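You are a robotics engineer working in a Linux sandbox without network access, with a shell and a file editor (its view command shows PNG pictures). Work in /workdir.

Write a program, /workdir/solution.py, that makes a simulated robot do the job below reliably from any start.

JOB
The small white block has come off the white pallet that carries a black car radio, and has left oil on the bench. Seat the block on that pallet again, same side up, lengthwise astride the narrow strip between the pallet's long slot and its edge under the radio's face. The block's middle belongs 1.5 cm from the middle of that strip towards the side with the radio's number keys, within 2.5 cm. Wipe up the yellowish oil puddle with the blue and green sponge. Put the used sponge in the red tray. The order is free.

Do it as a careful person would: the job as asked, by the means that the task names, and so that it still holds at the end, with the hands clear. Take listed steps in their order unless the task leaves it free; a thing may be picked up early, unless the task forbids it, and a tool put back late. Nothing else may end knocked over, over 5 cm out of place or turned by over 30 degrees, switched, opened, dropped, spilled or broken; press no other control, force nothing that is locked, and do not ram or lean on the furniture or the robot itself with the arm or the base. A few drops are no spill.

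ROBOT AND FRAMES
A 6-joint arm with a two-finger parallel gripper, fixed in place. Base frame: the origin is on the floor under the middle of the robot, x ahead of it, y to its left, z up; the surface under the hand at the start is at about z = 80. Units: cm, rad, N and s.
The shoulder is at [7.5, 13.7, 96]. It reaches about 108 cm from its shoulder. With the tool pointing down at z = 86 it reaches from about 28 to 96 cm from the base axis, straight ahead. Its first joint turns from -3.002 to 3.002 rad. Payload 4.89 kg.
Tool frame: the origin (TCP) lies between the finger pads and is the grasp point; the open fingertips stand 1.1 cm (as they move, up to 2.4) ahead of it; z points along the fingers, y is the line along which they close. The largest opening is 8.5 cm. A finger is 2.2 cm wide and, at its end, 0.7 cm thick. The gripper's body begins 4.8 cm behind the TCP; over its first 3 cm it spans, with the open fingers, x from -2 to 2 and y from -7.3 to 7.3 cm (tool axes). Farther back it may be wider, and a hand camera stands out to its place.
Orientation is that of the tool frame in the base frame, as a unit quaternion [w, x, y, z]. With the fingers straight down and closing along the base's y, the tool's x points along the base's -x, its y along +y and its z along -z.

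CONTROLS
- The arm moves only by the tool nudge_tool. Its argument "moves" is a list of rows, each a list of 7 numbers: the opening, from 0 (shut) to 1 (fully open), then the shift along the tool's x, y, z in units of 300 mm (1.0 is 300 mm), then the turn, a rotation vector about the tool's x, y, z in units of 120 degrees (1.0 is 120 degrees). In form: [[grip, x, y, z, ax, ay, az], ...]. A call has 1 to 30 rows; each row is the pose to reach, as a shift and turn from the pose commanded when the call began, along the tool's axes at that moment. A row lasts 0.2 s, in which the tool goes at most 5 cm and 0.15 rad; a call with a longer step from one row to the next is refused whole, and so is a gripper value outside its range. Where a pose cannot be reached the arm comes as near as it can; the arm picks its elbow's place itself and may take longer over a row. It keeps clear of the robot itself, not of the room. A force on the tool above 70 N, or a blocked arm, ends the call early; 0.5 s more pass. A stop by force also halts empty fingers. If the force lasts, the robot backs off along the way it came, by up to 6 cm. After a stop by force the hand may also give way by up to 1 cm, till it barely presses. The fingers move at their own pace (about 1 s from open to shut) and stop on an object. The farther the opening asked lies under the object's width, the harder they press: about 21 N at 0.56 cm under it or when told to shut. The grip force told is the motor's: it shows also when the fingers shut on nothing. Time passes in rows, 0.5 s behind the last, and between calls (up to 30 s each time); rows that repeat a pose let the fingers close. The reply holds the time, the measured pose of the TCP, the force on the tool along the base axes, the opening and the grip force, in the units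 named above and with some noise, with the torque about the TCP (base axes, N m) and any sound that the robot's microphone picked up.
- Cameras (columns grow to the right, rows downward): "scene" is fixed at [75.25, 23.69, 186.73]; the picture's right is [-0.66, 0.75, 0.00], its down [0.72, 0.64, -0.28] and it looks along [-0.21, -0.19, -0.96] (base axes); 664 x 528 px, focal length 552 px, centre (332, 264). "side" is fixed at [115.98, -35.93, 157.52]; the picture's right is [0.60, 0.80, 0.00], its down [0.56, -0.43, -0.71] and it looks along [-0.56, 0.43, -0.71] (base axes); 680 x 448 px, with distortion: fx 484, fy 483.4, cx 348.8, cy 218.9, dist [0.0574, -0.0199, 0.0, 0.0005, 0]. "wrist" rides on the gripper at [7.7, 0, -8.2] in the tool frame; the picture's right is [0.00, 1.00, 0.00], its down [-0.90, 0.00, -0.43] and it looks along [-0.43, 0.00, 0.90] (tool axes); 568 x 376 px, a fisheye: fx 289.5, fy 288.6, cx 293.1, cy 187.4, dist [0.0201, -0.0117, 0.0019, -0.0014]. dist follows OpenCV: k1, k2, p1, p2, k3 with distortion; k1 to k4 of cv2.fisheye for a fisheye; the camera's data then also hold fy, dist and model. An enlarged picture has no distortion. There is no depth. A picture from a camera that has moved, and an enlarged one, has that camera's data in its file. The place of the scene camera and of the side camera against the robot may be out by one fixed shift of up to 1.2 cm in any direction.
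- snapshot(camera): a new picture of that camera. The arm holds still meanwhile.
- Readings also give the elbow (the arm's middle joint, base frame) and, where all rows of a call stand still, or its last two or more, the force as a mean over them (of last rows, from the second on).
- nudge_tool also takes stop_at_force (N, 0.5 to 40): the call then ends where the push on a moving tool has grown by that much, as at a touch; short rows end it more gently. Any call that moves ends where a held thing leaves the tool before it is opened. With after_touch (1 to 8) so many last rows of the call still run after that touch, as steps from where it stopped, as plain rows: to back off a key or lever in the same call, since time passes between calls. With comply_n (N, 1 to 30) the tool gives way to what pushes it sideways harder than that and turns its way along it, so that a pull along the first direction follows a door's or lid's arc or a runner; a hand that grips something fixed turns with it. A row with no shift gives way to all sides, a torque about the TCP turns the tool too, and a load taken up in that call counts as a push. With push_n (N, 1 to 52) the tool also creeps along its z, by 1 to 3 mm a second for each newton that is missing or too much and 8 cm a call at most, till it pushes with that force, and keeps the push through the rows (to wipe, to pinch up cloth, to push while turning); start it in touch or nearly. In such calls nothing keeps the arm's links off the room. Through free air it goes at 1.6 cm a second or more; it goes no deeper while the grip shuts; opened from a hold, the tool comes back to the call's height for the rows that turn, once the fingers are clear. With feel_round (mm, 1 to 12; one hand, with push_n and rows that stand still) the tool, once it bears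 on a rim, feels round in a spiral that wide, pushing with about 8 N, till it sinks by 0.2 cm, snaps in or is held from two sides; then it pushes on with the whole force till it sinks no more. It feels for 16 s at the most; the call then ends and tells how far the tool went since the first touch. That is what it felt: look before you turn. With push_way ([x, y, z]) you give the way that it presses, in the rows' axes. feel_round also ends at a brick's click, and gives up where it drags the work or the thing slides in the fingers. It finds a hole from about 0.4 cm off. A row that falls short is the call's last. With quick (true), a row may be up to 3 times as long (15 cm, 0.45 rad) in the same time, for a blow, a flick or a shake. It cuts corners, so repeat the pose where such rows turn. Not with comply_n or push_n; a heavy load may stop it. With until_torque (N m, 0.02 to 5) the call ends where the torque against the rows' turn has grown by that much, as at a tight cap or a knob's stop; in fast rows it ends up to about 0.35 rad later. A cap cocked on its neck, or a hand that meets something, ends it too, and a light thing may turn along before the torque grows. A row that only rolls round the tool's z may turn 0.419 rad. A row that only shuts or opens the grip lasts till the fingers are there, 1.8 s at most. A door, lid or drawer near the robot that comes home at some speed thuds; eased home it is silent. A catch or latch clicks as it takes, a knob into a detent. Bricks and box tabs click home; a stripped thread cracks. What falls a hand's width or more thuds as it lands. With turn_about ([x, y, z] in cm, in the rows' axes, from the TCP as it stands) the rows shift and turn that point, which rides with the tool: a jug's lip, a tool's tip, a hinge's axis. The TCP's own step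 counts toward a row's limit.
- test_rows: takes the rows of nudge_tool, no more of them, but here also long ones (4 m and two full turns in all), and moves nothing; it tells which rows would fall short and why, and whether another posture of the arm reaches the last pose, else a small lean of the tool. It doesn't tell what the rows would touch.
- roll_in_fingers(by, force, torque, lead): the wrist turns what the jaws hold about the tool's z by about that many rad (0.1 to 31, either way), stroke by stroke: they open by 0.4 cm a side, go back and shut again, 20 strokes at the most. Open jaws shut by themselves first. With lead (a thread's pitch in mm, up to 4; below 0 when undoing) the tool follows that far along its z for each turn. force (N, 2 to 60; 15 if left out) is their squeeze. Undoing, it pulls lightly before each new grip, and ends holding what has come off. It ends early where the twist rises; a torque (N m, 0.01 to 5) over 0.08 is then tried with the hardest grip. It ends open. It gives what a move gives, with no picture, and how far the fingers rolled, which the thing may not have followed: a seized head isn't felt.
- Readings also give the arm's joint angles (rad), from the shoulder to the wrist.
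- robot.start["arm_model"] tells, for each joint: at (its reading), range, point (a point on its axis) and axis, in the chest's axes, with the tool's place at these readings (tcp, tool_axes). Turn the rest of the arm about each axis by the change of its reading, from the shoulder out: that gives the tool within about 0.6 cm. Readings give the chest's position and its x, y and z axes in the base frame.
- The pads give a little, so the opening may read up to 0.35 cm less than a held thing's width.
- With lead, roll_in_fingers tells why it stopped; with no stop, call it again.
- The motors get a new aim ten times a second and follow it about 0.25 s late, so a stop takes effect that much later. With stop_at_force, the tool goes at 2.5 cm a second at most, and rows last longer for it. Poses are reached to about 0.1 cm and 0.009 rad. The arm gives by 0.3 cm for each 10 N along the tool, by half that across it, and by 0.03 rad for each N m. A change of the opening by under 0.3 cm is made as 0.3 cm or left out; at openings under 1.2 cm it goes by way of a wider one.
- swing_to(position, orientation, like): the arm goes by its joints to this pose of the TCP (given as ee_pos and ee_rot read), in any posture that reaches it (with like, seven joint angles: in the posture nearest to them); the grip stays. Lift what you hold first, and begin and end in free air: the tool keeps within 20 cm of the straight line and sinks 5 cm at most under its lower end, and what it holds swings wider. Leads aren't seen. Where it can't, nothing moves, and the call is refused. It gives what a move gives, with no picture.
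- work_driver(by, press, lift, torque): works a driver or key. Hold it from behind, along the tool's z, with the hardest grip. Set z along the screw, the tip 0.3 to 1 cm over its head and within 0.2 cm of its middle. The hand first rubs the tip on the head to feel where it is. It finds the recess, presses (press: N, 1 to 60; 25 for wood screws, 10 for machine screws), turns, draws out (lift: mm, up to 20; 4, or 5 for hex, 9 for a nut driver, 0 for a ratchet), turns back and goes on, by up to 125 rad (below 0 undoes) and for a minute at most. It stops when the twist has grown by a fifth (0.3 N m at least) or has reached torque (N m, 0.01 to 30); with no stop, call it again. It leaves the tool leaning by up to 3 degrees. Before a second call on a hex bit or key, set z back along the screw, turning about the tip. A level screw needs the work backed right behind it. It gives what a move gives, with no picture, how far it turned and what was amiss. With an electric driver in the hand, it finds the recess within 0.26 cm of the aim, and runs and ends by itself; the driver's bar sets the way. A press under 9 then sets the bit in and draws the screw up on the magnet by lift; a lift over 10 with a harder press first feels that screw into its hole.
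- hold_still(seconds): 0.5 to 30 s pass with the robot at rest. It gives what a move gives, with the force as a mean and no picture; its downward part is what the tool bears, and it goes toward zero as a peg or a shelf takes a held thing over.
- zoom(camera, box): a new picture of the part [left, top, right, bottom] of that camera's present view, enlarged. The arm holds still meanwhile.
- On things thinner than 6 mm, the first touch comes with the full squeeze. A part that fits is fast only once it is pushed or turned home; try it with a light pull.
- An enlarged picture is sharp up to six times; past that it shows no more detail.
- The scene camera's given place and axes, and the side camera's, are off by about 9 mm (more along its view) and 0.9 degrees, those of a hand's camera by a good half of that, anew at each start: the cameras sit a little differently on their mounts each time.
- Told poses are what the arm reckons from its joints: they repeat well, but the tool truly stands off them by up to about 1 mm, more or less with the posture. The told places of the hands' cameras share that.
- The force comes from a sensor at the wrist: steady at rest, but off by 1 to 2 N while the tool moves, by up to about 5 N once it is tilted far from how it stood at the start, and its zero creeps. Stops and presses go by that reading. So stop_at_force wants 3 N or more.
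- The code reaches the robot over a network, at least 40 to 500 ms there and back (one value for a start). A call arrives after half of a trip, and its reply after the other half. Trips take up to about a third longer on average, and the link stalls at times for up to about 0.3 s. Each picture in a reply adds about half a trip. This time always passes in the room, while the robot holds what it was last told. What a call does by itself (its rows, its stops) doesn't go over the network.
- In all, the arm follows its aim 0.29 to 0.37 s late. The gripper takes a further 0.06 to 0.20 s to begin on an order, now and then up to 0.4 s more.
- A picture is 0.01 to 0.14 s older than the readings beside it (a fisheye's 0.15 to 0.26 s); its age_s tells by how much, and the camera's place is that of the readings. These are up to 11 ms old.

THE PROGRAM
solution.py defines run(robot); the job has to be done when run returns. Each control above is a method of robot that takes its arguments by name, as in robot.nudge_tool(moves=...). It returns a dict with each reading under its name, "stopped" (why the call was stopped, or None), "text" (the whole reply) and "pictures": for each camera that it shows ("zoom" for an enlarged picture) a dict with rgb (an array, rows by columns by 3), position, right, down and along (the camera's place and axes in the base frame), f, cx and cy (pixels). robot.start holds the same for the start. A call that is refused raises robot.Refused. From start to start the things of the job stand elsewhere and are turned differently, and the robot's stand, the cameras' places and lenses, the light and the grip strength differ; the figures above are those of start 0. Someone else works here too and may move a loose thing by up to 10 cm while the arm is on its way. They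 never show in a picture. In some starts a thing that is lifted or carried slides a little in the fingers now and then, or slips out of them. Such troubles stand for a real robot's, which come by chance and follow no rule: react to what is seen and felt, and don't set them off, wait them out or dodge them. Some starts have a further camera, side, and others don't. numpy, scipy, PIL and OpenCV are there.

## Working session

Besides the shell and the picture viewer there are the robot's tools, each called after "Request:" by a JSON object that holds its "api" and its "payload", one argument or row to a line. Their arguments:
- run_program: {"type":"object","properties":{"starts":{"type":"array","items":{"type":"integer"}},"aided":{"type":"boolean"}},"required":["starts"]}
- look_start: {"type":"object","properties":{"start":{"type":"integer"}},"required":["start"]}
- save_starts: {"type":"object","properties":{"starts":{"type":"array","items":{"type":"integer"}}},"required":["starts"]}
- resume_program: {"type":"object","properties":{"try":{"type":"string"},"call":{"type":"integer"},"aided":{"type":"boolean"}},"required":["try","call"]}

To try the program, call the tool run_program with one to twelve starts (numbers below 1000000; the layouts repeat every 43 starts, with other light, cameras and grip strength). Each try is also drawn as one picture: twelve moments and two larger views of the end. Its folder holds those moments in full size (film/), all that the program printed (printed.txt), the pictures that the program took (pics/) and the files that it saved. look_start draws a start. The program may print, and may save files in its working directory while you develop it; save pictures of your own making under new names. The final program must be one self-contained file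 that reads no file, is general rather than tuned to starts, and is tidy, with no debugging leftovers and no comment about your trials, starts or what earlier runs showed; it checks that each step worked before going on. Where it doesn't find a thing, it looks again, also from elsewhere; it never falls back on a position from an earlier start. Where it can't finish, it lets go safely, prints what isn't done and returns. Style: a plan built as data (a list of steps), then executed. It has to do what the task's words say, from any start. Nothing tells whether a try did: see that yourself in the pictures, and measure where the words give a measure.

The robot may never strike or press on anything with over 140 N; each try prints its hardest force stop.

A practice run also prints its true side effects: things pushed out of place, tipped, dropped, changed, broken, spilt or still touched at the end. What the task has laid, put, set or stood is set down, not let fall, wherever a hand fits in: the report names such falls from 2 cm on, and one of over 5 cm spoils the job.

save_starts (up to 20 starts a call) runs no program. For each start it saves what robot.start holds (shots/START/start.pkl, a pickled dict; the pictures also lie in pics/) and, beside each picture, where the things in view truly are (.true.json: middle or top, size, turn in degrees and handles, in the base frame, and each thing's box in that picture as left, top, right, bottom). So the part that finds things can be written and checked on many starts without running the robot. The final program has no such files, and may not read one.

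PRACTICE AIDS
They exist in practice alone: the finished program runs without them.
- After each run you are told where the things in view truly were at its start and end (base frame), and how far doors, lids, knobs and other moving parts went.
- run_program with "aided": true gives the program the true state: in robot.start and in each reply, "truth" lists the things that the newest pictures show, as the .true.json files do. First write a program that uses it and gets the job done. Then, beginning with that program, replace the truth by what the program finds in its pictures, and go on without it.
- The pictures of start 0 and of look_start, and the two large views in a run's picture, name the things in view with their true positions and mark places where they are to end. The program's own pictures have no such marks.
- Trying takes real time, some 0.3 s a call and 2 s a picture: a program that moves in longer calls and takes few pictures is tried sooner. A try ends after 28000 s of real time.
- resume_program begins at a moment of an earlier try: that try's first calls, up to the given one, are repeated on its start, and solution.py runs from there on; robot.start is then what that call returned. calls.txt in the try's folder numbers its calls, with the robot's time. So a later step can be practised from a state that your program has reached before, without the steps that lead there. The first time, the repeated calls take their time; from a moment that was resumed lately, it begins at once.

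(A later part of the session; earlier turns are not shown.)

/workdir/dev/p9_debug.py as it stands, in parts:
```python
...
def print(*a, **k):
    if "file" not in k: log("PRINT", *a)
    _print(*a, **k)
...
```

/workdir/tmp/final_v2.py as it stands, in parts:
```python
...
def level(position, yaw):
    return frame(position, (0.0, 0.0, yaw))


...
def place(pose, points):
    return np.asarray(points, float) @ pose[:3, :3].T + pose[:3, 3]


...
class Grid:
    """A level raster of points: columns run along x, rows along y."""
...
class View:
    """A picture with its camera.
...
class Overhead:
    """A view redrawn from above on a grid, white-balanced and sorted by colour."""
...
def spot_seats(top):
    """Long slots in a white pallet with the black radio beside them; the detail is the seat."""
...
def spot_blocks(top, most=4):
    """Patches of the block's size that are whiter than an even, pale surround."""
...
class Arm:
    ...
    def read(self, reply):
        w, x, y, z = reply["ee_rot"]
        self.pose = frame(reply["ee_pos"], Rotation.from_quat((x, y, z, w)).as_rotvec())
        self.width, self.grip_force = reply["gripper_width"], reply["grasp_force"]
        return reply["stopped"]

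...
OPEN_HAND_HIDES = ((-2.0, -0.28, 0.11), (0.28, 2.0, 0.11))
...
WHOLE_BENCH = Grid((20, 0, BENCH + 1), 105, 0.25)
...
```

View /workdir/tmp/oil.png

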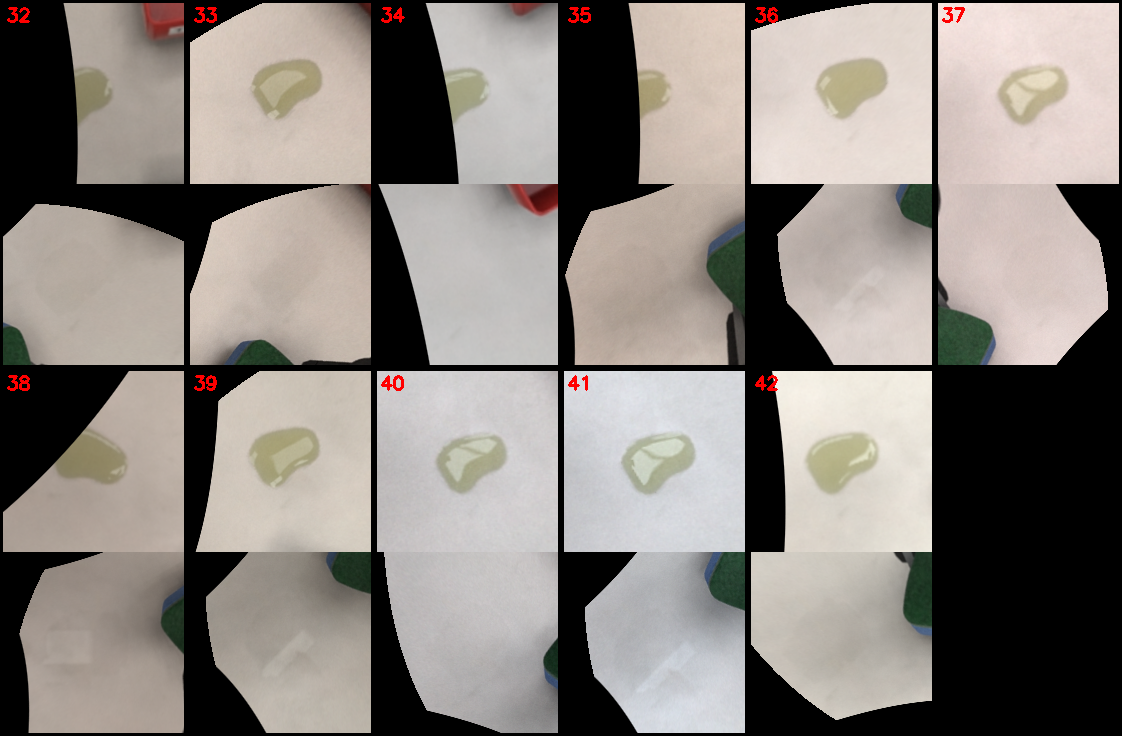

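View /workdir/runs/023_start38/film.png

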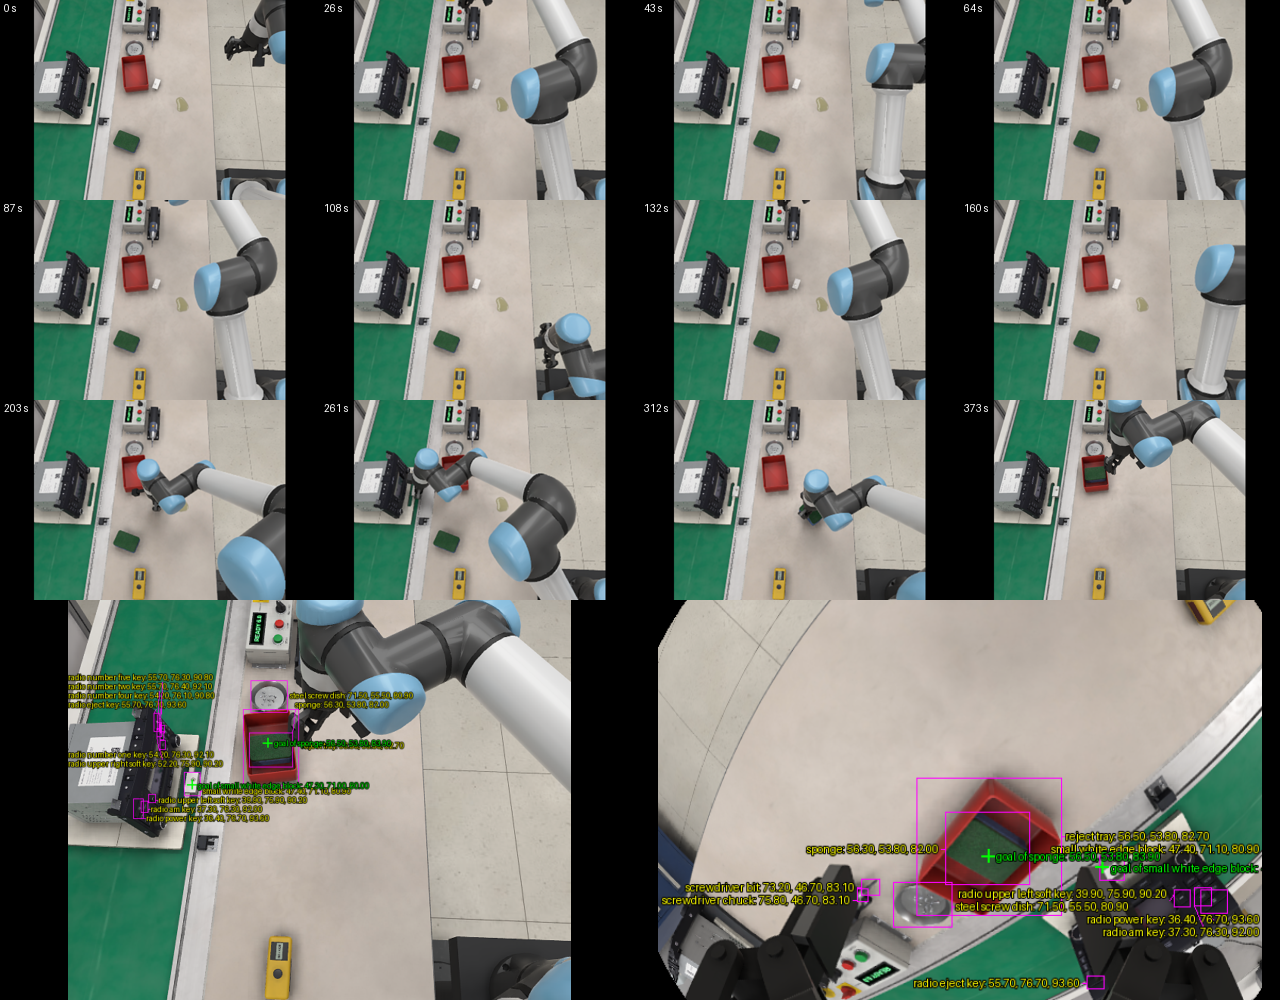

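```bash
cd /workdir && ls runs/023_start38/pics | grep png | tr '\n' ' '; cat > dev/t_38.py <<'E'
import sys,glob,json,cv2,numpy as np,os
exec(open('/workdir/tmp/final_v2.py').read())
def load(f):
    c=json.load(open(f[:-4]+'.json')); c['rgb']=cv2.imread(f)[...,::-1]; return View(c,hidden=OPEN_HAND_HIDES if 'wrist' in f else ())
for f in sorted(glob.glob('/workdir/runs/023_start38/pics/*.png'))[:50]:
    if 'zoom' in f: continue
    print(f[-14:],[(round(s.score,2),np.round(s.position[:2])) for s in spot_seats(Overhead(load(f),WHOLE_BENCH))])
v=load('/workdir/runs/023_start38/pics/000_scene.png'); g=Grid((47,75,81),20,.25); t=Overhead(v,g)
im=(np.clip(t.image,0,1.2)/1.2*255).astype('u1')[...,::-1]; m=np.dstack([t.dark,t.belt,t.green]).astype('u1')*255
cv2.imwrite('/workdir/tmp/a.png',cv2.resize(np.hstack([im,m]),None,fx=4,fy=4,interpolation=0))
E
python3 dev/t_38.py
```

```text
000_scene.png 000_side.png 000_wrist.png 004_zoom.png 007_zoom.png 011_zoom.png 015_zoom.png 019_wrist.png 021_zoom.png 025_zoom.png 029_wrist.png 031_zoom.png 035_zoom.png 039_wrist.png 041_zoom.png 045_wrist.png 046_scene.png 047_side.png 051_wrist.png 053_zoom.png 057_zoom.png 061_wrist.png 063_zoom.png 067_zoom.png 070_wrist.png 073_zoom.png 077_wrist.png 078_scene.png 079_side.png 083_wrist.png 085_zoom.png 089_zoom.png 092_zoom.png 096_zoom.png 100_wrist.png 102_zoom.png 105_wrist.png 108_zoom.png 111_zoom.png 115_wrist.png 116_scene.png 117_side.png 121_wrist.png 123_zoom.png 126_zoom.png 130_wrist.png 132_zoom.png 135_wrist.png 138_zoom.png 141_zoom.png 147_zoom.png 165_wrist.png 167_zoom.png 170_zoom.png 176_zoom.png 185_zoom.png 197_wrist.png 199_zoom.png 203_zoom.png 206_wrist.png 209_wrist.png 213_wrist.png 216_wrist.png 235_wrist.png 239_wrist.png 246_wrist.png 251_wrist.png 254_wrist.png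 256_zoom.png 260_zoom.png /000_scene.png [(np.float64(0.83), array([47., 70.]))]
s/000_side.png [(np.float64(0.41), array([48., 72.]))]
/000_wrist.png []
/019_wrist.png []
/029_wrist.png []
/039_wrist.png []
/045_wrist.png []
/046_scene.png [(np.float64(0.83), array([47., 70.]))]
s/047_side.png [(np.float64(0.41), array([48., 72.]))]
/051_wrist.png []
/061_wrist.png []
/070_wrist.png []
/077_wrist.png [(np.float64(0.56), array([47., 71.]))]
/078_scene.png [(np.float64(0.84), array([47., 70.]))]
s/079_side.png [(np.float64(0.41), array([48., 72.]))]
/083_wrist.png []
/100_wrist.png []
/105_wrist.png []
/115_wrist.png []
/116_scene.png [(np.float64(0.82), array([47., 70.]))]
s/117_side.png [(np.float64(0.41), array([48., 72.]))]
/121_wrist.png []
/130_wrist.png []
/135_wrist.png []
```

View /workdir/tmp/a.png

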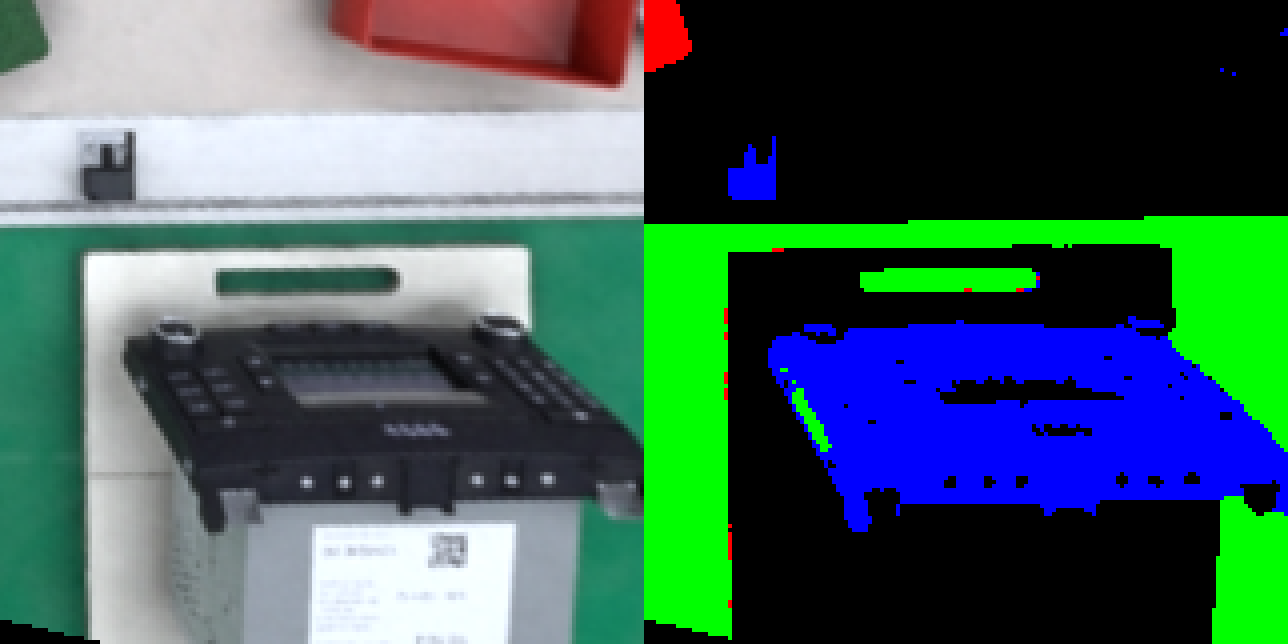

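```bash
cd /workdir && cat > dev/t_38.py <<'E'
import sys,glob,json,cv2,numpy as np,os
exec(open('/workdir/tmp/final_v2.py').read())
def load(f):
    c=json.load(open(f[:-4]+'.json')); c['rgb']=cv2.imread(f)[...,::-1]; return View(c,hidden=OPEN_HAND_HIDES if 'wrist' in f else ())
inv=np.linalg.inv(level((47.4,71.1,80),math.pi/2))
for f in sorted(glob.glob('/workdir/runs/023_start38/pics/*.png'))[:50]:
    if 'zoom' in f: continue
    print(f[-14:],[(round(s.score,3),*np.round(place(inv,s.position)[:2]).tolist()) for s in spot_blocks(Overhead(load(f),WHOLE_BENCH),8)])
print(place(inv,(52.2,43.8,81)))
ims=[]
for n in ('000_scene','000_side','115_wrist'):
    v=load(f'/workdir/runs/023_start38/pics/{n}.png'); g=Grid((52,44,81),14,.25); t=Overhead(v,g)
    ims.append((np.clip(t.image,0,1.3)/1.3*255).astype('u1')[...,::-1])
cv2.imwrite('/workdir/tmp/a.png',cv2.resize(np.hstack(ims),None,fx=4,fy=4,interpolation=0))
E
python3 dev/t_38.py; cat dev/t_spot.py
```

```text
/000_scene.png [(0.042, -25.0, -32.0), (0.033, -60.0, 41.0), (0.031, -53.0, -53.0), (0.029, -20.0, -52.0), (0.029, 2.0, -11.0), (0.028, 30.0, -51.0), (0.027, -76.0, 41.0), (0.025, -28.0, -5.0)]
s/000_side.png [(0.059, -137.0, -28.0), (0.058, -111.0, 38.0), (0.05, 17.0, 11.0), (0.045, -52.0, 117.0), (0.038, -47.0, 122.0), (0.036, -79.0, 74.0), (0.032, -144.0, -28.0), (0.031, 2.0, 13.0)]
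/000_wrist.png [(0.027, -79.0, 12.0), (0.025, -95.0, 13.0), (0.022, -78.0, -8.0), (0.021, -104.0, -17.0), (0.021, -12.0, 6.0)]
/019_wrist.png [(0.052, -23.0, -57.0), (0.047, -52.0, -57.0), (0.043, 13.0, -12.0), (0.029, -19.0, -30.0), (0.028, 9.0, -11.0), (0.028, -17.0, -38.0), (0.027, -55.0, -33.0), (0.027, -17.0, -43.0)]
/029_wrist.png [(0.06, -39.0, -71.0), (0.058, -103.0, -68.0), (0.04, -10.0, -47.0), (0.028, -71.0, -41.0), (0.026, -10.0, -55.0), (0.025, -4.0, -55.0), (0.02, -63.0, -44.0)]
/039_wrist.png [(0.028, -15.0, -36.0), (0.026, -33.0, -71.0), (0.025, -11.0, -37.0), (0.024, -46.0, -47.0), (0.024, -5.0, -77.0), (0.024, -16.0, -47.0), (0.024, -16.0, -41.0), (0.023, -10.0, -28.0)]
/045_wrist.png [(0.049, -66.0, -44.0), (0.043, -66.0, -34.0), (0.036, -66.0, -41.0), (0.034, -65.0, -49.0), (0.024, 2.0, -11.0), (0.023, -83.0, -9.0), (0.021, -58.0, -77.0), (0.02, -26.0, -5.0)]
/046_scene.png [(0.037, -25.0, -33.0), (0.035, -87.0, -26.0), (0.032, -53.0, -53.0), (0.028, -20.0, -52.0), (0.028, 2.0, -11.0), (0.028, 30.0, -51.0), (0.027, -66.0, 41.0), (0.026, -29.0, -5.0)]
s/047_side.png [(0.058, -137.0, -28.0), (0.058, -111.0, 38.0), (0.051, -150.0, -24.0), (0.05, 17.0, 11.0), (0.045, -52.0, 117.0), (0.037, -47.0, 122.0), (0.033, -144.0, -28.0), (0.033, -78.0, 73.0)]
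/051_wrist.png [(0.051, -52.0, -58.0), (0.042, -23.0, -57.0), (0.03, 9.0, -11.0), (0.028, -17.0, -38.0), (0.028, -17.0, -42.0), (0.027, -19.0, -30.0), (0.027, -55.0, -33.0), (0.026, -17.0, -48.0)]
/061_wrist.png [(0.061, -103.0, -68.0), (0.041, -39.0, -71.0), (0.039, -10.0, -47.0), (0.027, -71.0, -41.0), (0.026, -5.0, -55.0), (0.025, -10.0, -55.0), (0.02, -63.0, -44.0)]
/070_wrist.png [(0.035, -10.0, -28.0), (0.034, -33.0, -72.0), (0.028, -15.0, -36.0), (0.025, -46.0, -47.0), (0.025, -11.0, -37.0), (0.025, -5.0, -77.0), (0.024, -16.0, -47.0), (0.024, -16.0, -41.0)]
/077_wrist.png [(0.054, -25.0, -33.0), (0.044, -18.0, -30.0), (0.04, -57.0, -19.0), (0.04, 30.0, -76.0), (0.04, -59.0, -31.0), (0.038, 22.0, -76.0), (0.035, -59.0, -39.0), (0.031, 30.0, -65.0)]
/078_scene.png [(0.053, -34.0, -41.0), (0.042, -87.0, -21.0), (0.029, 2.0, -11.0), (0.029, -84.0, -7.0), (0.028, 30.0, -51.0), (0.024, -85.0, -12.0), (0.022, -28.0, -5.0), (0.022, -84.0, -27.0)]
s/079_side.png [(0.441, -62.0, 12.0), (0.168, -49.0, 26.0), (0.065, -153.0, -24.0), (0.058, -137.0, -28.0), (0.055, -78.0, 32.0), (0.05, -145.0, -24.0), (0.05, 17.0, 11.0), (0.049, -144.0, -28.0)]
/083_wrist.png [(0.068, -26.0, -7.0), (0.059, -52.0, 10.0), (0.026, -76.0, 13.0), (0.024, -74.0, 7.0), (0.02, -74.0, -9.0)]
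/100_wrist.png [(0.095, -33.0, -72.0), (0.062, 0.0, -78.0), (0.036, -15.0, -54.0), (0.033, -52.0, -58.0), (0.031, -15.0, -41.0), (0.031, -14.0, -37.0), (0.03, -11.0, -77.0), (0.03, -10.0, -38.0)]
/105_wrist.png [(0.055, -52.0, -59.0), (0.037, 13.0, -12.0), (0.036, -23.0, -56.0), (0.03, 9.0, -11.0), (0.028, -17.0, -42.0), (0.028, -16.0, -38.0), (0.025, -17.0, -49.0), (0.024, -22.0, -25.0)]
/115_wrist.png [(0.049, -61.0, -57.0), (0.044, -61.0, -60.0), (0.038, -74.0, -48.0), (0.029, -30.0, -2.0), (0.027, -62.0, -49.0), (0.026, -62.0, -53.0), (0.026, -26.0, -4.0), (0.024, -20.0, -30.0)]
/116_scene.png [(0.039, -25.0, -32.0), (0.033, -53.0, -53.0), (0.029, -29.0, -5.0), (0.028, 2.0, -11.0), (0.028, -20.0, -52.0), (0.028, 30.0, -51.0), (0.023, -17.0, -39.0), (0.023, -15.0, -52.0)]
s/117_side.png [(0.058, -111.0, 38.0), (0.05, 17.0, 11.0), (0.045, -52.0, 117.0), (0.044, -82.0, 73.0), (0.038, -129.0, 12.0), (0.038, -47.0, 122.0), (0.031, 2.0, 13.0), (0.029, -6.0, -20.0)]
/121_wrist.png [(0.049, -23.0, -57.0), (0.046, -52.0, -57.0), (0.045, 13.0, -12.0), (0.034, -12.0, -30.0), (0.029, -19.0, -30.0), (0.028, -55.0, -33.0), (0.028, 9.0, -11.0), (0.027, -17.0, -43.0)]
/130_wrist.png [(0.059, -103.0, -68.0), (0.049, -39.0, -71.0), (0.043, -10.0, -47.0), (0.029, -71.0, -41.0), (0.026, -10.0, -55.0), (0.026, -4.0, -55.0), (0.024, -68.0, -40.0)]
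/135_wrist.png [(0.058, 3.0, 13.0), (0.054, -52.0, -37.0), (0.039, -21.0, -28.0), (0.033, -26.0, -20.0), (0.03, -60.0, -9.0), (0.029, -11.0, -44.0), (0.029, -22.0, 27.0), (0.029, -57.0, -8.0)]
[-27.3  -4.8   1. ]
import sys,pickle,json,time,glob
exec(open('dev/p1_head.py').read())
G=Grid((45,0,81.),100,.25) 
G=Grid((20,0,81.),105,.25)
for i in (list(range(20))+list(range(43,63)) if len(sys.argv)<2 else map(int,sys.argv[1:])):
    d=pickle.load(open(f'shots/{i}/start.pkl','rb')); T={}
    for f in glob.glob(f'shots/{i}/pics/*.true.json'):
        for t in json.load(open(f))['things']: T[t['name']]=t
    tr={'tray':T['reject tray']['centre'],'sp':T['sponge']['centre'],'seat':T['pallet front edge']['top'],'blk':T['small white edge block']['centre']}
    for cam in ('scene','side'):
        t0=time.time(); top=Overhead(View(d['pictures'][cam]),G); out=[]
        for k,fn in dict(tray=spot_trays,sp=spot_sponges,seat=spot_seats,blk=spot_blocks,oil=spot_puddles).items():
            s=sorted(fn(top),key=lambda s:-s.score)
            if k=='oil': out.append('oil '+' '.join('%.2f(%.0f,%.0f)'%(q.score,*q.position[:2]) for q in s[:3]))
            else: out.append(k+' '+' '.join('%.2f/%.0f'%(q.score,np.hypot(*(q.position[:2]-tr[k][:2]))) for q in s[:2])+(' y%.0f'%wrap(yaw_of(s[0].detail)-math.radians(T['pallet front edge']['yaw']+90)).__mul__(57.3) if k=='seat' and s else ''))
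        print(i,cam[:2],'|'.join(out))
print(time.time()-t0)
```

View /workdir/tmp/a.png

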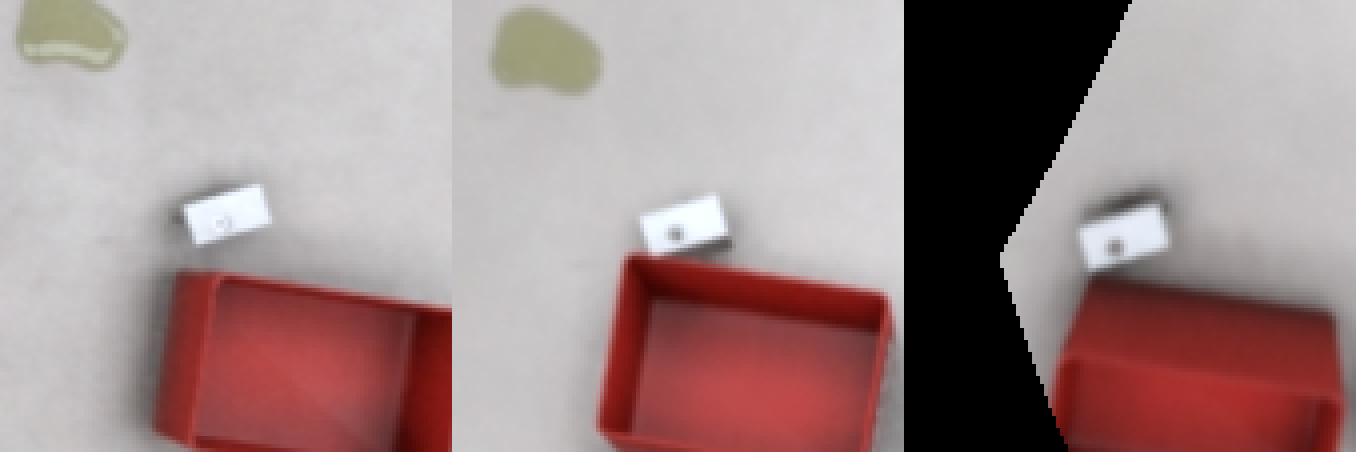

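```bash
cd /workdir && md5sum solution.py tmp/final_v2.py && wc -l solution.py && ls dev tmp | head -100
```

```text
05f0f14902ad938caebf5a8fb8a995c2  solution.py
05f0f14902ad938caebf5a8fb8a995c2  tmp/final_v2.py
1545 solution.py
dev:
base.py
geo1.py
hand.py
p1_head.py
p2_edges.py
p3_arm.py
p4_job.py
p9_debug.py
stats.py
sub.py
t_38.py
t_blk.py
t_blk2.py
t_blk3.py
t_dbg.py
t_edge.py
t_hold.py
t_hold2.py
t_lib.py
t_oil.py
t_pal.py
t_range.py
t_reach.py
t_reach2.py
t_s13.py
t_spot.py
t_x.py
x1.py
x_inject.py

tmp:
a.png
b.png
c.png
final_v1.py
final_v2.py
log.txt
oil.png
x.py
```

```bash
cd /workdir && cat dev/p1_head.py
```

```text
"""Seat the white block on the radio's pallet, wipe up the oil, put the sponge in the red tray.

Lengths are in cm, angles in rad. A pose is a 4 x 4 matrix in the robot's base frame.
The fixed cameras only say where to look; what is touched is measured with the wrist camera.
"""
import math
from collections import namedtuple
from contextlib import suppress
from itertools import chain, product

import cv2
import numpy as np
from scipy.ndimage import map_coordinates
from scipy.optimize import least_squares
from scipy.spatial.transform import Rotation

BENCH = 80.0
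UP = np.array([0.0, 0.0, 1.0])
FINGERS_DOWN = np.diag([-1.0, 1.0, -1.0, 1.0])
FULL_OPENING = 8.5

# Block frame: origin under the block's middle, x towards its lip, y along it, z up.
BLOCK_LENGTH = 5.0
BLOCK_PROFILE = ((-1.3, 0.0), (0.05, 0.0), (0.05, 1.3), (1.3, 1.3), (1.3, 1.8), (-1.3, 1.8))
BLOCK_SCREW = (-0.4, -0.61, 0.55)
BLOCK_GRIP = np.array([-0.95, 0.0, 1.0])

# Seat frame: the frame of the seated block, whose leg stands against the pallet's edge and
# whose lip lies across the strip. x points to the radio, the number keys are towards -y.
PALLET_EDGE, PALLET_TOP = 0.05, 1.2
SLOT_NEAR, SLOT_FAR, SLOT_LENGTH, SLOT_MIDDLE = 1.1, 2.95, 11.8, 1.5
RAIL_NEAR, RAIL_FAR, RAIL_TOP = -8.4, -1.6, 0.4
RADIO_FACE, RADIO_HALF_WIDTH, RADIO_TOP = 3.8, 16.0, 17.0

SPONGE_SIZES = ((9.0, 6.0, 3.2), (9.0, 3.2, 6.0), (6.0, 3.2, 9.0))
TRAY_SIZE = (16.0, 11.0, 5.5)
TRAY_WALL = 0.3


class Setback(Exception):
    """An action did not have the result it should have; its step starts over."""


class NoWay(Setback):
    """A move was not begun, because it could not be made safely."""


# ---------------------------------------------------------------- geometry

def heading(yaw):
    return np.array([math.cos(yaw), math.sin(yaw), 0.0])


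def wrap(angle):
    return (angle + math.pi) % math.tau - math.pi


def frame(position=(0.0, 0.0, 0.0), turn=(0.0, 0.0, 0.0)):
    """The pose with this position and this rotation vector."""
    pose = np.eye(4)
    pose[:3, :3] = cv2.Rodrigues(np.array(turn, float))[0]
    pose[:3, 3] = position
    return pose


def level(position, yaw):
    return frame(position, (0.0, 0.0, yaw))


def shifted(pose, shift):
    return frame(shift) @ pose


def place(pose, points):
    return np.asarray(points, float) @ pose[:3, :3].T + pose[:3, 3]


def yaw_of(pose):
    """The heading of a block, a tray or the tool, told by its y axis."""
    return math.atan2(-pose[0, 1], pose[1, 1])


def roll_of(pose):
    """How far a block is rolled about its length; above zero, the lip is down."""
    return math.atan2(-pose[2, 0], pose[2, 2])


def turn_between(first, second):
    return Rotation.from_matrix(first[:3, :3].T @ second[:3, :3]).as_rotvec()


def tool_pose(position, yaw, lean=0.0, side=0.0):
    """Fingers down and leaning towards yaw (and to its left by side), the camera behind them."""
    return level(position, yaw) @ frame(turn=(side, -lean, 0)) @ FINGERS_DOWN


def tool_pose_towards(position, yaw, lean, bearing):
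    """A tool pose whose fingers lean towards a bearing, whatever its yaw."""
    return tool_pose(position, yaw, lean * math.cos(bearing - yaw), lean * math.sin(bearing - yaw))


def tool_angles(pose):
    """The yaw, lean and side of a tool pose."""
    axis = np.cross(pose[:3, 2], -UP)
    righting = axis * math.acos(np.clip(-pose[2, 2], -1, 1)) / (np.linalg.norm(axis) + 1e-12)
    yaw = yaw_of(frame(turn=righting) @ pose)
    return yaw, righting @ heading(yaw + math.pi / 2), -righting @ heading(yaw)


def drawn_back(pose, distance):
    return pose @ frame((0.0, 0.0, -distance))


def rounded_rectangle(length, width, radii, per_corner=3):
    """Outline, anticlockwise; radii holds the corner radius at the +x and at the -x end."""
    points = []
    for corner, (sx, sy) in enumerate(((1, 1), (-1, 1), (-1, -1), (1, -1))):
        radius = radii[sx < 0]
        for angle in (corner + np.linspace(0, 1, per_corner)) * math.pi / 2:
            points.append((sx * (length / 2 - radius) + radius * math.cos(angle),
                           sy * (width / 2 - radius) + radius * math.sin(angle)))
    return np.array(points)


def box_points(size, per_corner=3):
    """Lower and upper outline of a box with rounded corners that stands on the origin."""
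    outline = rounded_rectangle(size[0], size[1], (0.8, 0.8), per_corner)
    return np.array([(x, y, z) for z in (0.0, size[2]) for x, y in outline])


class Grid:
    """A level raster of points: columns run along x, rows along y."""

    def __init__(self, centre, half, cell):
        self.cell = cell
        self.corner = np.array([centre[0] - half, centre[1] - half, centre[2]])
        steps = np.arange(0.0, 2 * half + cell / 2, cell)
        x, y = np.meshgrid(steps, steps)
        self.points = self.corner + np.dstack([x, y, np.zeros_like(x)])
        self.shape = x.shape

    def point(self, column, row):
        return self.corner + (column * self.cell, row * self.cell, 0.0)

    def pixels(self, points):
        return (np.asarray(points)[..., :2] - self.corner[:2]) / self.cell

    def disc(self, diameter):
        size = 2 * round(diameter / self.cell / 2) + 1
        return cv2.getStructuringElement(cv2.MORPH_ELLIPSE, (size, size))

    def morph(self, mask, operation, diameter):
        return cv2.morphologyEx(mask.astype(np.uint8), operation, self.disc(diameter)) > 0

    def blobs(self, mask, least, most):
        """The connected parts of a mask whose area lies within these limits (cm2)."""
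        count, labels, stats, _ = cv2.connectedComponentsWithStats(mask.astype(np.uint8))
        return [labels == i for i in range(1, count)
                if least <= stats[i, cv2.CC_STAT_AREA] * self.cell ** 2 <= most]

    def ring(self, blob, inner, outer):
        return (self.morph(blob, cv2.MORPH_DILATE, 2 * outer)
                & ~self.morph(blob, cv2.MORPH_DILATE, 2 * inner))


# ---------------------------------------------------------------- pictures

class View:
    """A picture with its camera.

    mount corrects the told pose of the camera. hidden lists the parts that the hand covers, as
    (left, right, top) in focal lengths from the picture's centre, each reaching to its lower edge.
    past_sponge tells that the sponge in the picture is in the hand, not on the bench.
    """

    def __init__(self, picture, mount=None, hidden=(), past_sponge=False):
        self.rgb = np.asarray(picture["rgb"], np.float32)
        self.told = np.eye(4)
        self.told[:3] = np.column_stack([picture[k] for k in ("right", "down", "along", "position")])
        self.pose = self.told if mount is None else self.told @ mount
        self.focal = np.array([picture["f"], picture.get("fy", picture["f"])])
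        self.centre = np.array([picture["cx"], picture["cy"]])
        self.fisheye = picture.get("model") == "fisheye"
        self.dist = picture.get("dist")
        self.hidden, self.past_sponge = hidden, past_sponge

    @property
    def eye(self):
        return self.pose[:3, 3]

    def project(self, points, pose=None):
        """Pixels of these points; far outside the picture for those out of the lens's field."""
        pose = self.pose if pose is None else pose
        local = (np.asarray(points, float) - pose[:3, 3]) @ pose[:3, :3]
        radius = np.hypot(local[..., :1], local[..., 1:2]) + 1e-9
        angle = np.arctan2(radius, local[..., 2:])
        if self.fisheye:
            bent = angle * np.polyval([*self.dist[::-1], 1.0], angle ** 2)
        else:
            bent = np.tan(angle)
            if self.dist is not None:
                bent = bent * np.polyval([self.dist[4], self.dist[1], self.dist[0], 1.0], bent ** 2)
        pixels = self.centre + self.focal * local[..., :2] / radius * bent
        return np.where(angle < 1.0, pixels, -1e4)

    def ground(self, pixel, height):
        """Where the ray of a pixel of an undistorted picture reaches this height."""
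        ray = self.pose[:3, :3] @ [*((pixel - self.centre) / self.focal), 1.0]
        return self.eye + ray * (height - self.eye[2]) / ray[2]

    def shows(self, pixels):
        shown = ((pixels >= 1) & (pixels <= np.array(self.rgb.shape[1::-1]) - 2)).all(axis=-1)
        u, v = np.moveaxis((pixels - self.centre) / self.focal, -1, 0)
        for left, right, top in self.hidden:
            shown &= (u < left) | (u > right) | (v < top)
        return shown


class Overhead:
    """A view redrawn from above on a grid, white-balanced and sorted by colour."""

    def __init__(self, view, grid):
        self.view, self.grid = view, grid
        rgb = cv2.GaussianBlur(view.rgb, (0, 0), 0.7)
        top = rgb.max(axis=2)
        grey = (top - rgb.min(axis=2) < 0.3 * top) & (top >= 0.55 * np.percentile(top, 90))
        white = np.median(rgb[grey], axis=0) if grey.any() else np.full(3, 200, np.float32)
        pixels = view.project(grid.points).astype(np.float32)
        image = cv2.remap(rgb / white, pixels, None, cv2.INTER_LINEAR)
        self.seen = view.shows(pixels)
        if view.past_sponge:
            self.seen &= ~grid.morph(image.max(axis=2) > 1.2 * image[..., 0] + 0.02, cv2.MORPH_DILATE, 1.6)
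        self.image = image * self.seen[..., None]
        r, g, b = self.image.transpose(2, 0, 1)
        self.light = self.image.mean(axis=2)
        greenish = (g - r > 0.16 * g) & (g > 0.15) & (b < 1.04 * g)
        self.green = greenish & (b - r < 0.52 * (g - r))
        self.belt = greenish & ~self.green
        self.blue = (b > 1.15 * g) & (b > 1.4 * r) & (b > 0.2) & (g < 0.62)
        self.red = (r > 1.4 * g) & (r > 1.4 * b) & (r > 0.25) & (b > 0.6 * g)
        self.sponge = self.green | self.blue
        self.pale = (self.light > 0.6) & (np.ptp(self.image, axis=2) < 0.2 * self.light)
        self.dark = self.seen & (self.light < 0.4) & ~(self.sponge | self.belt | self.red)

    def share(self, mask, region):
        """How much of the visible part of a region lies in a mask."""
        return (mask & region).sum() / max((self.seen & region).sum(), 1)

    def oil(self):
        """Where the bench is tinted olive: less blue than the pale surface around it."""
        weight = self.pale.astype(np.float32)
        window = (round(20 / self.grid.cell),) * 2
        around = cv2.blur(self.image * weight[..., None], window) + 1e-4
        around /= cv2.blur(weight, window)[..., None] + 1e-4
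        r, g, b = (self.image / around + 1e-4).transpose(2, 0, 1)
        tint = 1 - b / g
        strong = self.grid.morph(self.seen & ((tint > 0.5) | self.green), cv2.MORPH_DILATE, 1.5)
        return self.seen & ~strong & (tint > 0.075) & (abs(r / g - 0.97) < 0.1) & (g > 0.55)


# ---------------------------------------------------------------- spotting things by colour

Spot = namedtuple("Spot", "score position detail")


def spot_trays(top):
    grid = top.grid
    red = grid.morph(top.red, cv2.MORPH_CLOSE, 1.5)
    return [Spot(min(blob.sum() * grid.cell ** 2 / 180, 1.0), grid.points[blob].mean(axis=0), None)
            for blob in grid.blobs(grid.morph(red, cv2.MORPH_OPEN, 1.0), 50, 600)]


def spot_sponges(top):
    grid, spots = top.grid, []
    for blob in grid.blobs(grid.morph(grid.morph(top.sponge, cv2.MORPH_CLOSE, 0.8),
                                      cv2.MORPH_OPEN, 2.0), 18, 150):
        area = blob.sum() * grid.cell ** 2
        free = top.share(top.pale | top.red, grid.ring(blob, 1.0, 2.5))
        green = min(0.3 + top.share(top.green, blob), 1.0)
        if free > 0.35:
            spots.append(Spot(min(area / 55, 1.0) * free * green, grid.points[blob].mean(axis=0), None))
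    return spots


def spot_puddles(top):
    """Olive patches on clear bench; the detail is the patch's outline."""
    grid, spots = top.grid, []
    oil = top.oil()
    for blob in grid.blobs(grid.morph(grid.morph(oil, cv2.MORPH_CLOSE, 1.5), cv2.MORPH_OPEN, 0.7), 2, 120):
        points = grid.points[blob]
        hull = cv2.convexHull(points[:, :2].astype(np.float32))
        filled = cv2.fillConvexPoly(np.zeros(grid.shape, np.uint8),
                                    np.round(grid.pixels(hull)).astype(np.int32), 1) > 0
        ring = grid.ring(filled, 0.7, 2.0)
        clear = top.share(top.pale & ~oil, ring)
        if clear > 0.7 and ring.any() and top.seen[ring].mean() > 0.6:
            tint = 1 - top.image[blob][:, 2].mean() / top.image[blob][:, 1].mean()
            score = clear * min(cv2.contourArea(hull) / 15, 1.0) * min(tint / 0.2, 1.0)
            spots.append(Spot(score, grid.points[filled].mean(axis=0), hull[:, 0].astype(float)))
    return spots


def spot_seats(top):
    """Long slots in a white pallet with the black radio beside them; the detail is the seat."""
    grid, spots = top.grid, []
    for blob in grid.blobs(top.belt, 3, 30):
        points = grid.points[blob]
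        centre = points.mean(axis=0)
        along, across = np.linalg.svd(points - centre, full_matrices=False)[2][:2]
        length, width = np.ptp(points @ along), np.ptp(points @ across)
        white = top.share(top.light > 0.55, grid.ring(blob, 0.4, 0.9))
        if not (8 < length < 14 and width < 2.8 and white > 0.5):
            continue
        lengthwise, crosswise = (grid.points - centre) @ along, (grid.points - centre) @ across
        black = [top.share(top.dark, (abs(lengthwise) < 8) & (abs(side * crosswise - 6) < 3.5))
                 for side in (1, -1)]
        if abs(black[0] - black[1]) > 0.2:
            inward = across * np.sign(black[0] - black[1])
            seat = level((*centre[:2], BENCH), math.atan2(inward[1], inward[0]))
            seat = seat @ frame((-(SLOT_NEAR + SLOT_FAR) / 2, -SLOT_MIDDLE, 0))
            spots.append(Spot(abs(black[0] - black[1]) * white, seat[:3, 3], seat))
    return spots


def spot_blocks(top, most=4):
    """Patches of the block's size that are whiter than an even, pale surround."""
    grid = top.grid
    white = top.image.min(axis=2)
    x, y = (Grid((0, 0, 0), 5, grid.cell).points[..., k] for k in (0, 1))
    best = np.full(grid.shape, -1.0, np.float32)
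    for yaw in np.arange(0, math.pi, math.pi / 12):
        along = x * math.cos(yaw) + y * math.sin(yaw)
        across = y * math.cos(yaw) - x * math.sin(yaw)
        ends, sides = (abs(across) < 1.2), (abs(along) < 2.4)
        parts = [(abs(along) < 2.2) & (abs(across) < 1.0),
                 ends & (abs(along - 3.6) < 0.6), ends & (abs(along + 3.6) < 0.6),
                 sides & (abs(across - 2.4) < 0.6), sides & (abs(across + 2.4) < 0.6)]
        middle, *around = [cv2.filter2D(white, -1, (p / p.sum()).astype(np.float32)) for p in parts]
        best = np.maximum(best, np.where(middle > 0.85, middle - np.max(around, axis=0), -1))
    distance = np.hypot(x, y)
    ring = ((distance > 3.7) & (distance < 5)).astype(np.float32)
    seen, total, squares = (cv2.filter2D(top.seen * white ** k, -1, ring / ring.sum()) for k in (0, 1, 2))
    seen = np.maximum(seen, 0.5)
    score = best / (1 + np.maximum(squares / seen - (total / seen) ** 2, 0) / 0.08 ** 2)
    rows, columns = np.nonzero((score == cv2.dilate(score, grid.disc(5))) & (score > 0.02))
    spots = [Spot(float(score[r, c]), grid.point(c, r), None) for r, c in zip(rows, columns)]
    return sorted(spots, key=lambda spot: -spot.score)[:most]


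Fit = namedtuple("Fit", "pose size match seen")


def fit_box(top, colour, covers, size, near):
    """The upright box whose outline best matches the patch of a colour next to a point.

    covers marks what may be in front of the box. match is the overlap of patch and outline,
    seen the part of the outline in which the colour shows.
    """
    grid, eye = top.grid, top.view.eye
    blobs = grid.blobs(grid.morph(colour, cv2.MORPH_OPEN, 0.6), 6, 900)
    if not blobs:
        return None
    gaps = [np.linalg.norm(grid.points[blob][:, :2] - near[:2], axis=1).min() for blob in blobs]
    patch = np.any([blob for blob, gap in zip(blobs, gaps) if gap < min(gaps) + size[1] / 2], axis=0)
    weight = np.where(patch, 1.0, np.where(covers | ~top.seen, 0.0, -1.0)).astype(np.float32)
    position = np.array([*grid.points[patch].mean(axis=0)[:2], BENCH])
    corners = box_points(size)
    yaws = np.arange(0, math.pi, 0.1)
    for _ in range(3):
        placings = []
        for yaw in yaws:
            points = place(level(position, yaw), corners)
            points = eye + (points - eye) * (eye[2] - grid.corner[2]) / (eye[2] - points[:, 2:])
            outline = cv2.convexHull(np.round(grid.pixels(points) * 16).astype(np.int32))
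            origin = outline.min(axis=(0, 1)) // 16
            shape = cv2.fillConvexPoly(np.zeros((outline.max(axis=(0, 1)) // 16 - origin + 2)[::-1], np.uint8),
                                       outline - origin * 16, 255, cv2.LINE_AA, 4) > 160
            total = cv2.filter2D(weight, -1, shape.astype(np.float32), anchor=(0, 0),
                                 borderType=cv2.BORDER_CONSTANT)
            row, column = np.unravel_index(total.argmax(), total.shape)
            placings.append((total[row, column], yaw, (column - origin[0], row - origin[1]), shape, row, column))
        _, yaw, shift, shape, row, column = max(placings, key=lambda placing: placing[0])
        position = position + np.array([*shift, 0]) * grid.cell
        yaws = yaw + np.arange(-0.16, 0.17, 0.02)
    covered = weight[row:row + shape.shape[0], column:column + shape.shape[1]]
    covered = covered[shape[:covered.shape[0], :covered.shape[1]]]
    hits = (covered > 0).sum()
    return Fit(level(position, yaw), size, hits / (patch.sum() + (covered < 0).sum()), hits / shape.sum())
```

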